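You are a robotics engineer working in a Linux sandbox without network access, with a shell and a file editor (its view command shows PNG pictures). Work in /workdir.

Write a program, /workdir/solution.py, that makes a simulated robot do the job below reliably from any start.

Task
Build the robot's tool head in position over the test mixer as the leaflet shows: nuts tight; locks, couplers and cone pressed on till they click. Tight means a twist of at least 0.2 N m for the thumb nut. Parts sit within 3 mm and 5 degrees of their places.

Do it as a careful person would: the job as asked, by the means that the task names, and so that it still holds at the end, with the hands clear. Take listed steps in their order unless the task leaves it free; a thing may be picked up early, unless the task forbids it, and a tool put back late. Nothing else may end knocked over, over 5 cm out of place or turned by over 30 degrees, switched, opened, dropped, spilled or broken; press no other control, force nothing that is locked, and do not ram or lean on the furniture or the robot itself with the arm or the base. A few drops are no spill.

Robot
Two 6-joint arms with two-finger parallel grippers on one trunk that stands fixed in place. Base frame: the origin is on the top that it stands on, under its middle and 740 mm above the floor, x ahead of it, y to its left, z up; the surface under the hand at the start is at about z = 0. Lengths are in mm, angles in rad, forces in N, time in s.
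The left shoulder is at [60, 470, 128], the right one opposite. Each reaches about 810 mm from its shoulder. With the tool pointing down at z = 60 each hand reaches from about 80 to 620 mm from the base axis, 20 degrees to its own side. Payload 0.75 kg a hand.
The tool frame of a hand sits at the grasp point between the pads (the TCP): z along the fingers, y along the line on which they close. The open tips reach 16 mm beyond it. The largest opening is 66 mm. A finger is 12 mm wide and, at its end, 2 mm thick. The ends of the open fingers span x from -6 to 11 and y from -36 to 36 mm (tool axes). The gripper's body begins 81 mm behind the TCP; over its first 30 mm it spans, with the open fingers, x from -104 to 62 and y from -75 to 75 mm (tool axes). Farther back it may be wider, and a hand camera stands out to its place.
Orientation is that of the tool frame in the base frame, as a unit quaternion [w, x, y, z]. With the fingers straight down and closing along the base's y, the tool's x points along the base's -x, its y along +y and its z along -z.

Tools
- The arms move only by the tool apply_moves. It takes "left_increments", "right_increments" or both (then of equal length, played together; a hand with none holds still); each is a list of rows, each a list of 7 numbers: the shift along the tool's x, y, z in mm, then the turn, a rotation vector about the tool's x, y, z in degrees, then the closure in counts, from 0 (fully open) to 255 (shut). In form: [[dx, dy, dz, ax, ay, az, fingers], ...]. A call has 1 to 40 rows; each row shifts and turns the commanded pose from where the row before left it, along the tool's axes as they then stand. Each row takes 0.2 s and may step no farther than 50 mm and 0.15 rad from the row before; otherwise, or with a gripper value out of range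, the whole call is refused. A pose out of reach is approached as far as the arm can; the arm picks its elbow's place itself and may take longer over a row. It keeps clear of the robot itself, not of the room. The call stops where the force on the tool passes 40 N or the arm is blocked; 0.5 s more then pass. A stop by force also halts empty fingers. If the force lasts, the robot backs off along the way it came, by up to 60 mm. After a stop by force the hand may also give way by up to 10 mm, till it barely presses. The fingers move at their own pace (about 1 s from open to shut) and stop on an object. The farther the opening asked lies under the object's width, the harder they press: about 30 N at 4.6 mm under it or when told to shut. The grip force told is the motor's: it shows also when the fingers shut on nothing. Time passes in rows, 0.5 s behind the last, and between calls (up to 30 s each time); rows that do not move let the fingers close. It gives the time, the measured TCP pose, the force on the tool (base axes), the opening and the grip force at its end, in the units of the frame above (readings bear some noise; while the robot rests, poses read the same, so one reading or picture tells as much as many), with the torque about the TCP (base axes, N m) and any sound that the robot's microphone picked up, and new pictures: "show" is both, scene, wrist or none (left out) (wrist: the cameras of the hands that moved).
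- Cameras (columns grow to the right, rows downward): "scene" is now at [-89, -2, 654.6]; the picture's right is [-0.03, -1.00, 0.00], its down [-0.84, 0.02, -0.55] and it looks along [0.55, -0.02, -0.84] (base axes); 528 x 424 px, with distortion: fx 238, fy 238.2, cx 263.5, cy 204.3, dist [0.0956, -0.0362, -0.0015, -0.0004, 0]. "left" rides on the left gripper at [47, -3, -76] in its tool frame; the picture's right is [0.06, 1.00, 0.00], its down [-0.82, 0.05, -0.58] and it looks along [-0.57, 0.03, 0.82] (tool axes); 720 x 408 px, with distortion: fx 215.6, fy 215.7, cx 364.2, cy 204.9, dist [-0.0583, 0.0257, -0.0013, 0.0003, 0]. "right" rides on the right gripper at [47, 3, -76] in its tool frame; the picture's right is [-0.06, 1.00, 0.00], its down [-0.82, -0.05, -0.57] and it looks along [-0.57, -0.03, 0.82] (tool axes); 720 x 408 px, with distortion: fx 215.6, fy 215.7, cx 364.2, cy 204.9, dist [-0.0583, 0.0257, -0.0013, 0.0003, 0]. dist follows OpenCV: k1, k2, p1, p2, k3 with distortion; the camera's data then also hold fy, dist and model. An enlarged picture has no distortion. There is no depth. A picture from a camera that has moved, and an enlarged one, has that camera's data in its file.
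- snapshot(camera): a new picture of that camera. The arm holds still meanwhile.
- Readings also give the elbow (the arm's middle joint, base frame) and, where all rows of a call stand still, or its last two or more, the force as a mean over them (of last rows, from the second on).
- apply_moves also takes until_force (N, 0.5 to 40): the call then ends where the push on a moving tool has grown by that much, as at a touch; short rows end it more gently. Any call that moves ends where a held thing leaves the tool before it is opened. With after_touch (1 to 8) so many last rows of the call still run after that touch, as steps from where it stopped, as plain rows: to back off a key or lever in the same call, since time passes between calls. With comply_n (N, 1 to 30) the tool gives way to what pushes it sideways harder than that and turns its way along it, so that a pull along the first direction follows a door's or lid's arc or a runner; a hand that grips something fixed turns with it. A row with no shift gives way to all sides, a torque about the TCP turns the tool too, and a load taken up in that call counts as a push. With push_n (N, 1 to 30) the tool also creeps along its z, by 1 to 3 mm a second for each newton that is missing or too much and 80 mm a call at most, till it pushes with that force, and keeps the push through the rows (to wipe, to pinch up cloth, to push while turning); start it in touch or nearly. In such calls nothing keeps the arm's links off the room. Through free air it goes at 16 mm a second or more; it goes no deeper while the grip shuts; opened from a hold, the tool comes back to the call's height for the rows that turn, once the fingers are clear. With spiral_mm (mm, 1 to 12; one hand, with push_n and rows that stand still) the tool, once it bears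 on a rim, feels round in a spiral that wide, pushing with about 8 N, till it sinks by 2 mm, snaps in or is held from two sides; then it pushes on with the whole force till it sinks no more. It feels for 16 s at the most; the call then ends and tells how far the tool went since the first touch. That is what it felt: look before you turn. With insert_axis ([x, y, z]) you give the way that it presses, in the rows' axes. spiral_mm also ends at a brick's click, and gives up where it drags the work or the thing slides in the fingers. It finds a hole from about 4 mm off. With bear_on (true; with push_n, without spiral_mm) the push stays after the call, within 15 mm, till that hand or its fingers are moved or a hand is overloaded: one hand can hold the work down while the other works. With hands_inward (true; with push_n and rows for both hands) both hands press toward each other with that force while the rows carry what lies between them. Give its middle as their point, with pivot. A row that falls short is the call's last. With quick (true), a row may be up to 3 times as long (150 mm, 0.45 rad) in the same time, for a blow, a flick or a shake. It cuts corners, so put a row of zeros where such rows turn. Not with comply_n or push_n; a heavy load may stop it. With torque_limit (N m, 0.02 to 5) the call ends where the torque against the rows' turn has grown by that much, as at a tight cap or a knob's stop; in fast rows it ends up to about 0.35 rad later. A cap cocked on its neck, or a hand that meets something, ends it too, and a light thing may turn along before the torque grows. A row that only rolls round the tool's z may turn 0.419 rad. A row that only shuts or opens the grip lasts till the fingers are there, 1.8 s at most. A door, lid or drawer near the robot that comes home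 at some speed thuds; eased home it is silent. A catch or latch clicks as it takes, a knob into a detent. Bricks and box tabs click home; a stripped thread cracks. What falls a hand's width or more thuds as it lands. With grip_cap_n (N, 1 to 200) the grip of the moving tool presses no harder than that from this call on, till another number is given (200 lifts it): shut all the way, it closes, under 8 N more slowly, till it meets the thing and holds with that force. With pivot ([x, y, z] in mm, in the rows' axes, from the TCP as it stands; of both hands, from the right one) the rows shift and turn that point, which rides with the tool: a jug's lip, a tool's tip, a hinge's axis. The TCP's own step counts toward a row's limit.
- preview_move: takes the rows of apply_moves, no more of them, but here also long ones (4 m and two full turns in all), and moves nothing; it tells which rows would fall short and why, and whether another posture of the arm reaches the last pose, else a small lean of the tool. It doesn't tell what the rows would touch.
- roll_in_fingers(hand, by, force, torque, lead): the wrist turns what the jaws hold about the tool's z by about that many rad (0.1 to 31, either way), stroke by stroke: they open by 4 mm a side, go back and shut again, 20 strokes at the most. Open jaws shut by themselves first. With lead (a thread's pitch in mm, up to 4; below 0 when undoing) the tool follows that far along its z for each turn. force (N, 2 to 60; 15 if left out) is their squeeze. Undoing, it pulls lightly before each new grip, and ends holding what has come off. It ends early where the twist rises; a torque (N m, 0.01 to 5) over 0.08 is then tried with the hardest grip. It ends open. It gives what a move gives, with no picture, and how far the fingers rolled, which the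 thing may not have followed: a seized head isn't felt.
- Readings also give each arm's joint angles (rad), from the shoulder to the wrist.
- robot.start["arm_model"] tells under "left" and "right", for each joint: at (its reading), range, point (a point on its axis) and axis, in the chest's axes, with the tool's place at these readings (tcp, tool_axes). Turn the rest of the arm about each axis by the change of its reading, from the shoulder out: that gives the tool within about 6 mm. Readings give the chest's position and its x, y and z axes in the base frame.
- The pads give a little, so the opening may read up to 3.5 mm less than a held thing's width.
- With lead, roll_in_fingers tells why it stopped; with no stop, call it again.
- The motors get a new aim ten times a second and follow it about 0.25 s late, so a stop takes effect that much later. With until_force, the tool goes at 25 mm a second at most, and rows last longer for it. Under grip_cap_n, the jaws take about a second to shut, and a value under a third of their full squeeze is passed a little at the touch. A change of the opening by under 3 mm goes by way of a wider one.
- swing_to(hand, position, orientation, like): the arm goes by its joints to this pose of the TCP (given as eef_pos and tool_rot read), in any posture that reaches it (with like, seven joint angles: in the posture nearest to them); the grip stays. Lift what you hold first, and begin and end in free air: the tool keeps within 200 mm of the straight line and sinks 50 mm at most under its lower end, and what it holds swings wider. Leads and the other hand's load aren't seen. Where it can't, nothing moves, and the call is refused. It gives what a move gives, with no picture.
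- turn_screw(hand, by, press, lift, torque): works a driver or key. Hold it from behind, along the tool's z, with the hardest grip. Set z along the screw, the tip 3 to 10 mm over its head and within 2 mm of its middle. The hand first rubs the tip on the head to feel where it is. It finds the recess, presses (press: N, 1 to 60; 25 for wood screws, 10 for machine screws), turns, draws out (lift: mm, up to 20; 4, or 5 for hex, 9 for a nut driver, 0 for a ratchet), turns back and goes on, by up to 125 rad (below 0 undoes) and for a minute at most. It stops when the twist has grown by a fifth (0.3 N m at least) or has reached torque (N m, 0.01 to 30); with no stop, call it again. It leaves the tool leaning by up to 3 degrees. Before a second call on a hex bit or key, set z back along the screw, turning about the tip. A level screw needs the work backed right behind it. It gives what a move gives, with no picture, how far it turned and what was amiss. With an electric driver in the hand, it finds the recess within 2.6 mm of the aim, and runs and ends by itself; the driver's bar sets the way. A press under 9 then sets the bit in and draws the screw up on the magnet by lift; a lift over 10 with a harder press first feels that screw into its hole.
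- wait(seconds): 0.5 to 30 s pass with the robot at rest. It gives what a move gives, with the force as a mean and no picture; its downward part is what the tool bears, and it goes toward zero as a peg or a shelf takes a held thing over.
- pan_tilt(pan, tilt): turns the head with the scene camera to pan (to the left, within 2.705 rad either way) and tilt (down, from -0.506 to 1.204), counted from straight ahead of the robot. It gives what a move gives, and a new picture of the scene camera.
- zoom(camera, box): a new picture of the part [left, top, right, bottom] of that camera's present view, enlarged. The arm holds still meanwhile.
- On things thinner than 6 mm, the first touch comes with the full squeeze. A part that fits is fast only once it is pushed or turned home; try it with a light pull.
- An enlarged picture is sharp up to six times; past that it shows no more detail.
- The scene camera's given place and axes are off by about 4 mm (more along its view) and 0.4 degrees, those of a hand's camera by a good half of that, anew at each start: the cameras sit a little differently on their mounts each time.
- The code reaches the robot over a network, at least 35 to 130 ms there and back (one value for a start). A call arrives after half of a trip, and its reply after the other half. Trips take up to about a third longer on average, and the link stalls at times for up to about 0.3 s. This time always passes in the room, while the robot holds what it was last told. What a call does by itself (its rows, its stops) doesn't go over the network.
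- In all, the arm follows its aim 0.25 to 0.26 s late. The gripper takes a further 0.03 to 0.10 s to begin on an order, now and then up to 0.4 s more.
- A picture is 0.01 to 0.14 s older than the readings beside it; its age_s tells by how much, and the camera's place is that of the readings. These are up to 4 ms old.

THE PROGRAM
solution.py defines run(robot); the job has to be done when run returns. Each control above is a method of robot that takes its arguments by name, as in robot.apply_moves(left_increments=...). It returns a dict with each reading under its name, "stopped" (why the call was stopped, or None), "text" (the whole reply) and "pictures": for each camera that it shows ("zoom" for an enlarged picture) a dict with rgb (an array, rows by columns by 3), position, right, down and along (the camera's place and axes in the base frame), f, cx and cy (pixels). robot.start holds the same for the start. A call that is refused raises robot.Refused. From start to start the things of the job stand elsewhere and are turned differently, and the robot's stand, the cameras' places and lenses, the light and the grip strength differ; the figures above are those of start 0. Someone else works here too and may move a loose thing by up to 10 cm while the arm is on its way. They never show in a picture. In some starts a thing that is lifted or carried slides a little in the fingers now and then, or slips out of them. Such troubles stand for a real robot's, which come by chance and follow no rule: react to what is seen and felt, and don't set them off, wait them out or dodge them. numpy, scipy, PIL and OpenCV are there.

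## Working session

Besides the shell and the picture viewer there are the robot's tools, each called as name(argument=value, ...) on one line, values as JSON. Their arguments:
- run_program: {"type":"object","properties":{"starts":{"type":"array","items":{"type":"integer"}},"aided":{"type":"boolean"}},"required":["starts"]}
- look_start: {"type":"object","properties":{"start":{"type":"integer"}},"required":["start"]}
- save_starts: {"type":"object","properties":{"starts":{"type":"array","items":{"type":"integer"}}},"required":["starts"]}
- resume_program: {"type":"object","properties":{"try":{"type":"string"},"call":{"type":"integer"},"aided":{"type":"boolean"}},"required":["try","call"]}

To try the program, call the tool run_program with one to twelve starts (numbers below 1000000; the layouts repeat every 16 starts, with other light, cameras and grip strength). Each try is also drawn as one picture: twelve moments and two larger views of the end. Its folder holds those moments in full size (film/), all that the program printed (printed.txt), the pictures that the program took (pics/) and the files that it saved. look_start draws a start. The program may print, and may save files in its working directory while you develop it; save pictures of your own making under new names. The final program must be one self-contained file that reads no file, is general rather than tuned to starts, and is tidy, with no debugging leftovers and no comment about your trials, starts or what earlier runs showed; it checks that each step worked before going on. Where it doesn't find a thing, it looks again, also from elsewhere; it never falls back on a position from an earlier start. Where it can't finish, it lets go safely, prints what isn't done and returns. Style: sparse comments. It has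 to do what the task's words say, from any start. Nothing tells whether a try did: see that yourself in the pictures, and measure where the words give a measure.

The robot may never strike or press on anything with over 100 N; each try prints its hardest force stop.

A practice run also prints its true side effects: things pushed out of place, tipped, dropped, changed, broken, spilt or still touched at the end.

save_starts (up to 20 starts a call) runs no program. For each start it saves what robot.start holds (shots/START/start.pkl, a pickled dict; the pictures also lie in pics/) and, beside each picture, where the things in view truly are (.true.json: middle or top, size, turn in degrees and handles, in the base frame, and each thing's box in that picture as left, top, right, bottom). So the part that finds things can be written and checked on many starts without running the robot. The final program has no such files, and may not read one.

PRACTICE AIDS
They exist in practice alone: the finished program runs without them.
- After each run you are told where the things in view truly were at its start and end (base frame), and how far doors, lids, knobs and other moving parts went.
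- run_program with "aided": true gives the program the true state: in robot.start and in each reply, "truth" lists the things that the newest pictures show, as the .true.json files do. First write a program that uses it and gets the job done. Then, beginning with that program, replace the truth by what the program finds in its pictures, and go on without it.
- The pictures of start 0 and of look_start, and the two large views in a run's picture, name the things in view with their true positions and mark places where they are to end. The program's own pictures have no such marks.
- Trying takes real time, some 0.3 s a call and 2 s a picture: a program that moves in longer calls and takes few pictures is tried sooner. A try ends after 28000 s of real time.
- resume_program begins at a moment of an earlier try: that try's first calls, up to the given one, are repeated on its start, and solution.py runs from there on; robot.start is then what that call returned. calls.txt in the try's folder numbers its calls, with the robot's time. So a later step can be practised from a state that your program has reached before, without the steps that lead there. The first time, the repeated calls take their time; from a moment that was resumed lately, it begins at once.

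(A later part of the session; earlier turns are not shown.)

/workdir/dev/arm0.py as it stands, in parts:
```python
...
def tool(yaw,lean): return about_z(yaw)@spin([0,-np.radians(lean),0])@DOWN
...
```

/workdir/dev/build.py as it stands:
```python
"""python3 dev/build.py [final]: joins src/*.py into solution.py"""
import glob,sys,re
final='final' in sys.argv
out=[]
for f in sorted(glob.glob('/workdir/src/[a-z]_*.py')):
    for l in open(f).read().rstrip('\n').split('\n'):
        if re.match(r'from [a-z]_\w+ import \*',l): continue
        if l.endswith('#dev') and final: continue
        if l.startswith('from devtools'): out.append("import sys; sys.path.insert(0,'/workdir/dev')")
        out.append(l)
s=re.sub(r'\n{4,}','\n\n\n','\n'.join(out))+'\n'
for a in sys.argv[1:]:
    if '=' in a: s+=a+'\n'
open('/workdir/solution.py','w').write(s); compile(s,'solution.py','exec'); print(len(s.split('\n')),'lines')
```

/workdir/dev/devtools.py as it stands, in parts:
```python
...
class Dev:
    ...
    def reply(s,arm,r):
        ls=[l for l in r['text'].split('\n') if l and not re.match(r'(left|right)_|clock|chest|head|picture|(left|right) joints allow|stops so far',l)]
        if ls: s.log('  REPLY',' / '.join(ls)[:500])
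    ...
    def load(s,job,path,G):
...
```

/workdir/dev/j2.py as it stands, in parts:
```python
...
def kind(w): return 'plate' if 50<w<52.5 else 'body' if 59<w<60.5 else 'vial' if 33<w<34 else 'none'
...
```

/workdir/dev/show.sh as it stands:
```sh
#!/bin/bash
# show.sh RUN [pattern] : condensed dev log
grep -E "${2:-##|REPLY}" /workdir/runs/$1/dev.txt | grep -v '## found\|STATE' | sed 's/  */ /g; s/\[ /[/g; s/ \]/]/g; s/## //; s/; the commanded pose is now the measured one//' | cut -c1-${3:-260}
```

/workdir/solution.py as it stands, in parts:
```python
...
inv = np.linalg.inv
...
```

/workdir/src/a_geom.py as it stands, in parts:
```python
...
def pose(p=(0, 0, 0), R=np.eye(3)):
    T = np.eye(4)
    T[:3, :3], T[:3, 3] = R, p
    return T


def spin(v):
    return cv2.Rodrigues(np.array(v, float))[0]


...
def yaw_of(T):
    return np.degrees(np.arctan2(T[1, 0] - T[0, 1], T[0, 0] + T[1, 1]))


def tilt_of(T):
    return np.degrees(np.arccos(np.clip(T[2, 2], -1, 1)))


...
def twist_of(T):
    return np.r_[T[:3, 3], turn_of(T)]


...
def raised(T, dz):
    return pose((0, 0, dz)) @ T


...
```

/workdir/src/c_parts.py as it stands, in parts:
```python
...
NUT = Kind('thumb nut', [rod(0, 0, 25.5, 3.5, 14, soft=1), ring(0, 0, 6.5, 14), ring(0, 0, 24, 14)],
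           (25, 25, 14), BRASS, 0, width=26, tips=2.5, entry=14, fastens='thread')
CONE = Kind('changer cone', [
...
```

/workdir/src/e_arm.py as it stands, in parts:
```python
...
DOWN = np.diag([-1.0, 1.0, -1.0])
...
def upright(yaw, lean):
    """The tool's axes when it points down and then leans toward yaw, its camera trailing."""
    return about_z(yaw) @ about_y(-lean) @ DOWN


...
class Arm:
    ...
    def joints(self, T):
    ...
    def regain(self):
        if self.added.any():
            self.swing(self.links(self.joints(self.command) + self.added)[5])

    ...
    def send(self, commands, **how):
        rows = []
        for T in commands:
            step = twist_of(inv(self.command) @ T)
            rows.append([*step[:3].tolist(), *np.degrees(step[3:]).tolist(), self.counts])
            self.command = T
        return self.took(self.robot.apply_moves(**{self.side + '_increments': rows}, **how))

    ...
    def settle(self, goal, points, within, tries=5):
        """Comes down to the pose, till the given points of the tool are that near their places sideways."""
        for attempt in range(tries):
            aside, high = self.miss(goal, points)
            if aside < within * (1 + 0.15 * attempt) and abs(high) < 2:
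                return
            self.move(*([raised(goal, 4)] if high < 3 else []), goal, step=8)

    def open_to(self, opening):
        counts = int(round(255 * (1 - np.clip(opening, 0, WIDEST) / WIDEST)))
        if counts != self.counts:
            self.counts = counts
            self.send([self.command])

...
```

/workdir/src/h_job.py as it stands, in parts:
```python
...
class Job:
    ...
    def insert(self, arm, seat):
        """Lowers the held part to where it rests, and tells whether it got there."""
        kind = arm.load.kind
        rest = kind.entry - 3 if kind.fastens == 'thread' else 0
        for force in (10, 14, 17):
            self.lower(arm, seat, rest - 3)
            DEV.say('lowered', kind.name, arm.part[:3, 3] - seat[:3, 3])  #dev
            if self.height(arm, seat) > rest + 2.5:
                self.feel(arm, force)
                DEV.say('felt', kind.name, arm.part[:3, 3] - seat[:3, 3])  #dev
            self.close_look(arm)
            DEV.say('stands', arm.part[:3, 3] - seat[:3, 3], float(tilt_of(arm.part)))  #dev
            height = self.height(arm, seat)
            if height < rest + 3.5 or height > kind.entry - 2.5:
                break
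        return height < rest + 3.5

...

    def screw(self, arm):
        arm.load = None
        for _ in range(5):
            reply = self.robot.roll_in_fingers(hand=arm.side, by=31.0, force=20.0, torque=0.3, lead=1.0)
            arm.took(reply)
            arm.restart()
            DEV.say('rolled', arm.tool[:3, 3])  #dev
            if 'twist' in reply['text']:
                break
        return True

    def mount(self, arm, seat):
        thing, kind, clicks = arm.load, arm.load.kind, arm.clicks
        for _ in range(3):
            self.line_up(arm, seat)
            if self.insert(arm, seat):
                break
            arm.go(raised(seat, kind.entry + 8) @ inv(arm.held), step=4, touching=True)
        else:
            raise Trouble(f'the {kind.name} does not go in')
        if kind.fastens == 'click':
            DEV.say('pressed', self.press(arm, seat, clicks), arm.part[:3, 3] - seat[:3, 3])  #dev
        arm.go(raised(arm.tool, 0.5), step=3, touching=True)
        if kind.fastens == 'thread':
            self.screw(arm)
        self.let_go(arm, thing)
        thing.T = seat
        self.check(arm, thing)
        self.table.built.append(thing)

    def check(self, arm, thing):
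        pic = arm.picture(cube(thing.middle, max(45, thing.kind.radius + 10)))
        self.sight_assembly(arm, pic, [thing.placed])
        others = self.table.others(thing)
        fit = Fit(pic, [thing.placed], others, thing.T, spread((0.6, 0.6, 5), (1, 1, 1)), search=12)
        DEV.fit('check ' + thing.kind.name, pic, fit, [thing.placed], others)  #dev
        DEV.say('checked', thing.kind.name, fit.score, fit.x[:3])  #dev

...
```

View /workdir/dev/m.png

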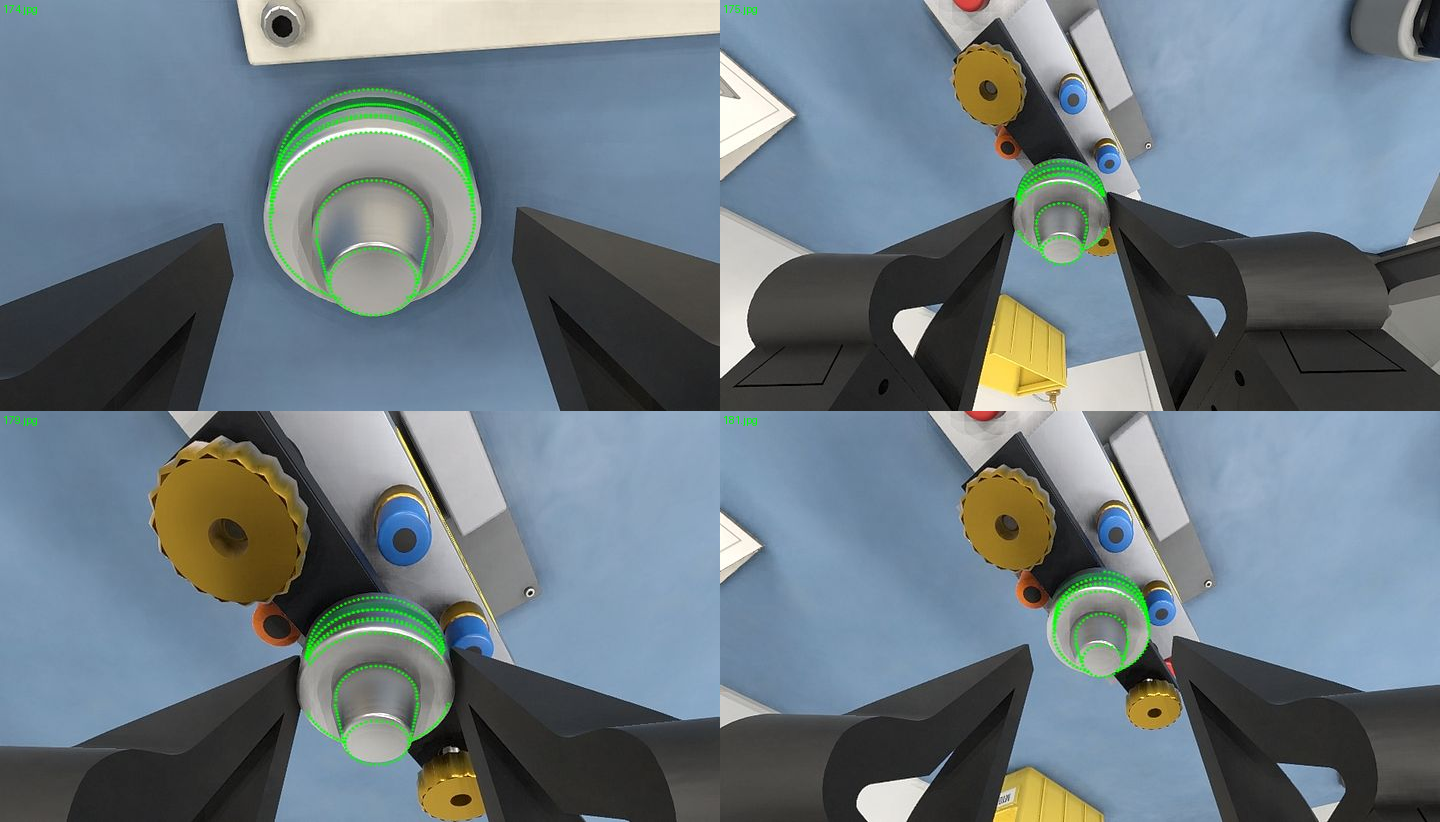

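```bash
cd /workdir && grep gripped runs/022_start2/dev.txt | awk '{$1="";$2="";$3=""; printf "%s;", $0}'; grep "STATE 9" runs/022_start2/dev.txt; python3 - <<'E'
def sub(f,a,b):
    s=open(f).read(); assert a in s,(f,a); open(f,'w').write(s.replace(a,b))
sub('src/e_arm.py',"            step = twist_of(inv(self.command) @ T)\n","            step = twist_of(inv(self.command) @ T).round(9)\n")
sub('src/e_arm.py',"    def open_to(self, opening):",'''    def roll_to(self, angle, **how):
        """Turns the last joint alone, and tells whether it got there."""
        by = angle - self.joints(self.command)[5]
        n = int(abs(by) / 0.4) + 1
        return self.send([self.command @ pose(R=spin([0, 0, by * (i + 1) / n])) for i in range(n)], **how)

    def open_to(self, opening):''')
sub('src/c_parts.py',"width=26, tips=2.5, entry=14,","width=26, tips=4, entry=14,")
s=open('src/h_job.py').read()
a=s.index("    def screw(self"); b=s.index("    def mount(self")
s=s[:a]+'''    def screw(self, arm, seat):
        thing, kind, arm.load = arm.load, arm.load.kind, None
        middle = seat[:3, 3] + (0, 0, kind.tips + 16)
        for stroke in range(14):
            arm.open_to(kind.width + 9)
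            goal = pose(middle, upright(yaw_of(arm.tool @ inv(pose(R=DOWN))), 0))
            arm.roll_to(0.0)
            goal = pose(middle, upright(yaw_of(arm.tool @ inv(pose(R=DOWN))), 0))
            DEV.say('  off axis', arm.tool[:3, 3] - middle, float(180 - tilt_of(arm.tool)))  #dev
            if arm.added.any():
                arm.regain()
            arm.settle(goal, np.zeros(3), 1.0, tries=2)
            thing.T = raised(seat, 3)
            self.check(arm, thing)
            arm.roll_to(-2.6)
            arm.open_to(0)
            w = arm.opening
            T = []
            for angle in (-1.3, 0, 1.3, 2.6):
                through = arm.roll_to(angle, torque_limit=0.4)
                T.append((arm.q[5], arm.reply[arm.side + '_wrist_torque'][2], arm.tool[2, 3] - middle[2]))
                if not through:
                    break
            DEV.say('stroke', stroke, w, ' '.join('%.2f:%.2f(%.1f)' % t for t in T), np.array(arm.reply[arm.side + '_wrist_force']))  #dev
            if not through:
                self.stops = getattr(self, 'stops', 0) + 1
                if self.stops % 3 == 0:
                    break
        thing.T = seat
        return True

'''+s[b:]
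s=s.replace("self.screw(arm)\n","self.screw(arm, seat)\n").replace("rest = kind.entry - 3 if kind.fastens == 'thread' else 0","rest = 6 if kind.fastens == 'thread' else 0")
open('src/h_job.py','w').write(s)
E
python3 dev/build.py "RESUME='/workdir/runs/022_start2/state_9.pkl'" STOP=10
```

```text
   setting vial 33.20;   carrier plate 51.60;   carrier plate 51.70;   gripper finger 27.00;   gripper finger 26.80;   dock lock 17.00;   dock lock 16.50;   gripper body 59.60;   gripper body 59.70;   finger sensor 13.00;   finger sensor 13.20;   air coupler 12.00;   air coupler 12.00;   spacer sleeve 16.70;   spacer sleeve 16.50;   spacer sleeve 16.30;   flange bar 23.10;   flange bar 23.10;   thumb nut 25.90;   thumb nut 25.60;   changer cone 39.20;[480] ## STATE 9 call 480
1565 lines
```

resume_program(try="022_start2", call=480)

```text
start 2: the program crashed; ended at 1228 s after 253 calls; force stops 3, the hardest at 57 N; side effects: th nut0 is still touched; picture: runs/023_start2/film.png
truly, at the start (base frame, mm): setting vial middle [237.0, 107.0, 31.0], turned -95.0 degrees; carrier plate middle [348.0, 143.0, 43.0], turned -79.0 degrees; gripper finger middle [265.0, -285.0, 35.0], turned -90.0 degrees; gripper finger middle [265.0, -340.0, 35.0], turned -90.0 degrees; gripper body middle [147.0, 141.0, 17.0], turned -78.0 degrees; finger sensor middle [325.0, -285.0, 23.0], turned -90.0 degrees; spacer sleeve middle [385.0, 292.0, 10.0], turned -79.0 degrees; finger sensor middle [325.0, -340.0, 23.0], turned -90.0 degrees; spacer sleeve middle [202.0, 302.0, 10.0], turned -60.0 degrees; flange bar middle [491.0, 106.0, 10.0], turned -53.0 degrees; air coupler middle [265.0, -405.0, 26.0], turned -90.0 degrees; thumb nut middle [272.0, -529.0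, 7.0], turned -113.0 degrees; dock lock middle [453.0, -266.0, 9.0], turned -98.0 degrees; air coupler middle [325.0, -405.0, 26.0], turned -90.0 degrees; thumb nut middle [370.0, -549.0, 7.0], turned -57.0 degrees; dock lock middle [377.0, -384.0, 9.0], turned -115.0 degrees
truly, at the end (base frame, mm): setting vial middle [290.0, -99.0, 47.0], turned -95.0 degrees; carrier plate middle [295.0, -99.0, 140.0], turned -90.0 degrees; gripper finger middle [289.0, -76.0, 89.0], turned 90.0 degrees; gripper finger middle [289.0, -123.0, 89.0], turned -90.0 degrees; gripper body middle [293.0, -100.0, 124.0], turned -90.0 degrees; finger sensor middle [316.0, -120.0, 140.0], turned -63.0 degrees; spacer sleeve middle [296.0, -52.0, 150.0], turned 173.0 degrees; finger sensor middle [316.0, -80.0, 140.0], turned 7.0 degrees; spacer sleeve middle [296.0, -147.0, 150.0], turned -84.0 degrees; flange bar middle [298.0, -99.0, 170.0], turned -90.0 degrees; air coupler middle [274.0, -120.0, 149.0], turned -14.0 degrees; thumb nut middle [299.0, -51.0, 175.0], turned -94.0 degrees; dock lock middle [291.0, -18.0, 116.0], turned -157.0 degrees; air coupler middle [274.0, -80.0, 149.0], turned -44.0 degrees; thumb nut middle [299.0, -147.0, 175.0], turned 9.0 degrees; dock lock middle [291.0, -182.0, 116.0], turned -38.0 degrees
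Traceback (most recent call last):
  File "solution.py", line 1562, in run
    Job(robot).build()
    ~~~~~~~~~~~~~~~~^^
  File "solution.py", line 1541, in build
    self.advance(kind, seats)
    ~~~~~~~~~~~~^^^^^^^^^^^^^
  File "solution.py", line 1526, in advance
    self.mount(way.arm, way.end)
    ~~~~~~~~~~^^^^^^^^^^^^^^^^^^
  File "solution.py", line 1491, in mount
    self.screw(arm, seat)
    ~~~~~~~~~~^^^^^^^^^^^
  File "solution.py", line 1458, in screw
    arm.settle(goal, np.zeros(3), 1.0, tries=2)
    ~~~~~~~~~~^^^^^^^^^^^^^^^^^^^^^^^^^^^^^^^^^
  File "solution.py", line 851, in settle
    self.move(*([raised(goal, 4)] if high < 3 else []), goal, step=8)
    ~~~~~~~~~^^^^^^^^^^^^^^^^^^^^^^^^^^^^^^^^^^^^^^^^^^^^^^^^^^^^^^^^
  File "solution.py", line 838, in move
    raise Trouble(f'the {self.side} arm was held up: {self.reply["stopped"] or "out of reach"}')
<run_path>.Trouble: the right arm was held up: stopped in row 3 (right hand): the force on the tool passed its limit at 40 N (the readings are from after the stop); the commanded pose is now the measured one
```

```bash
cd /workdir && dev/show.sh 023_start2 "##|REPLY" 200 | sed 's/stopped in row//; s/(right hand)//; s/checked thumb nut/chk/' | tr '\n' '~' | sed 's/~\[[0-9]*\] chk/ chk/g; s/~\[[0-9]*\] stroke/ S/g' | tr '~' '\n'
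```

```text
[480] carry thumb nut right 0.73 [375.3 -549.1 0.] [292.3 -147.5 166.] lean 0.00 yaw -60.00 60.41
[490] gripped thumb nut 25.80
[501] lowered thumb nut [0.6 0.2 6.8]
[502] stands [-0.2 -0. 6.4] 0.24
[505] off axis [0.5 1.7 4.7] 0.45 chk 0.82 [-0.8 -0.7 4.]
[511] REPLY heard: pop, pop S 0 25.80 -1.31:0.03(1.0) -0.01:0.06(1.1) 1.29:0.05(1.3) 2.59:0.06(1.4) [2.9 4.9 -0.6]
[515] off axis [-1.3 -1.8 1.6] 0.43 chk 0.82 [-0.8 -0.6 3.5] S 1 25.40 -1.31:0.00(-2.6) -0.01:0.07(-2.7) 1.29:0.07(-2.8) 2.60:0.09(-3.1) [-1.6 -2. 2.1]
[525] off axis [0.4 -0.3 -3.6] 0.48 chk 0.81 [-0.9 -0.6 2.5] S 2 25.60 -1.30:0.08(-1.5) -0.01:0.04(-1.6) 1.29:0.05(-1.9) 2.59:0.07(-2.0) [1. 1.4 0.2]
[535] off axis [0. -0.1 -1.8] 0.24 chk 0.83 [-0.4 -0.4 2.] S 3 25.50 -1.30:0.05(-1.7) -0.01:0.06(-1.8) 1.29:0.07(-1.9) 2.60:0.05(-2.0) [3.3 3.4 0.2]
[544] off axis [-0.1 -0.5 -1.7] 0.37 chk 0.82 [-1. -0.6 1.] S 4 25.70 -1.31:0.07(-1.6) -0.01:-0.01(-1.7) 1.29:0.05(-1.7) 2.59:0.07(-1.9) [0.3 0.6 0.8]
[553] off axis [-0.5 -0.5 -1.9] 0.29 chk 0.83 [-0.7 -0.4 0.9] S 5 25.50 -1.31:0.05(-1.5) -0.01:0.01(-1.5) 1.29:0.07(-1.3) 2.59:0.07(-1.5) [3.8 3.3 0.5]
[562] off axis [0.3 -0. -1.8] 0.23 chk 0.85 [-0.6 -0.3 -0.3] S 6 25.70 -1.31:0.09(-1.3) -0.01:0.05(-1.3) 1.30:0.06(-1.2) 2.60:0.09(-1.3) [-1. -3.5 -0.4]
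[571] off axis [0.3 0.1 -1.1] 0.13 chk 0.85 [-0.6 -0.2 -0.8]
[578] REPLY  4 : the held thing left the tool S 7 25.70 -1.32:0.10(-1.1) -0.02:0.22(-1.2) 1.28:0.17(-0.5) 2.08:0.01(1.7) [-0.5 -0.1 -2.2]
[580] off axis [-16.9 1.2 4.3] 2.43 chk 0.50 [-0.1 -0.4 11.]
[585] REPLY  3 : the force on the tool passed its limit at 57 N (the readings are from after the stop) S 8 0.10 -1.28:-0.01(5.1) -0.00:0.02(5.0) 1.30:-0.02(5.0) 2.60:0.00(5.1) [-0.5 -3.3 -2.1]
[592] off axis [-14.7 -7.4 7.4] 2.98 chk 0.83 [-0.6 -0.1 -1.1]
[602] REPLY  1 : the held thing left the tool S 9 25.70 -1.32:0.20(-1.0) -0.02:0.10(-1.1) 1.29:0.08(2.1) 1.30:0.03(2.2) [0.1 -0.1 0.]
[604] off axis [-9.5 -3.2 3.1] 1.85 chk 0.45 [0.6 -0.1 -2.4]
[609] REPLY  2 : the force on the tool passed its limit at 52 N (the readings are from after the stop) S 10 5.60 -1.27:-0.09(3.9) 0.00:0.08(4.3) 1.30:0.01(4.6) 2.60:0.02(5.5) [-3.1 -2.2 5.]
[616] off axis [-7.3 -6.5 5.8] 1.51 chk 0.83 [-0.4 -0. -1.4]
[624] REPLY  1 : the held thing left the tool S 11 25.50 -1.31:0.05(-1.8) -1.30:-0.04(-1.8) [-0.3 -1.8 -0.7] chk 0.88 [0.4 -0.2 -0.3]
[627] carry thumb nut right 0.77 [277.3 -530.1 0.] [291.6 -51.5 166.] lean 0.00 yaw -15.00 60.41
[636] gripped thumb nut 25.50
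[649] lowered thumb nut [0.4 0.5 5.8]
[650] stands [0.5 0.2 5.9] 0.40
[653] off axis [1.6 2.1 2.8] 0.45 chk 0.82 [-0.4 -0.4 4.9] S 0 25.50 -1.31:-0.02(0.0) -0.02:0.03(0.3) 1.29:0.04(0.2) 2.59:0.05(-0.2) [2.3 2.2 -0.3]
[663] off axis [-1. -1.1 0.4] 0.19 chk 0.84 [-0.4 -0.4 4.1] S 1 25.20 -1.32:0.03(-2.3) -0.01:0.07(-2.3) 1.28:0.04(-2.6) 2.59:0.07(-2.8) [0.3 -0.4 4.1]
[673] off axis [1. -0.7 -3.2] 0.32 chk 0.84 [-0.3 -0.5 3.] S 2 25.40 -1.31:0.05(1.1) -0.01:0.02(1.5) 1.29:0.04(1.3) 2.59:0.07(1.5) [-0.7 -2.6 -4.6]
[683] off axis [-0.7 -1.3 3.4] 0.36 chk 0.85 [-0.3 -0.3 2.2] S 3 25.30 -1.31:0.09(-1.6) -0.01:0.03(-1.4) 1.29:0.08(-1.6) 2.59:0.01(-2.0) [5.8 9.7 -0.1]
[694] off axis [-0.6 -0.3 -1.3] 0.16 chk 0.85 [-0.5 -0.3 1.5] S 4 25.70 -1.31:0.05(-0.7) -0.01:0.05(-0.1) 1.29:0.06(-0.0) 2.59:0.06(-0.7) [4.9 9.2 0.8]
[703] off axis [-0.6 -1.2 -1.3] 0.39 chk 0.86 [-0.3 -0.4 0.6] S 5 25.40 -1.31:0.04(0.3) -0.01:0.04(0.3) 1.29:0.07(-0.2) 2.59:0.03(-0.2) [3.5 6.1 4.5]
[713] off axis [0.1 -0. -0.6] 0.19 chk 0.84 [-0.4 -0.3 -0.3] S 6 25.40 -1.31:-0.04(-1.3) -0.01:0.05(-1.0) 1.29:0.02(-1.3) 2.59:0.07(-1.6) [-1.2 -2.8 0.1]
[722] off axis [-0. -0.2 -1.4] 0.18 chk 0.84 [-0.3 -0.5 -1.2]
[729] REPLY  4 : the held thing left the tool S 7 25.50 -1.32:0.16(-1.1) -0.03:0.42(-1.1) 1.29:0.07(-0.3) 1.76:0.01(1.4) [-1.3 2.1 1.2]
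[731] off axis [-13. -3.9 3.3] 2.21
[733] REPLY  3 : the force on the tool passed its limit at 40 N (the readings are from after the stop)
```

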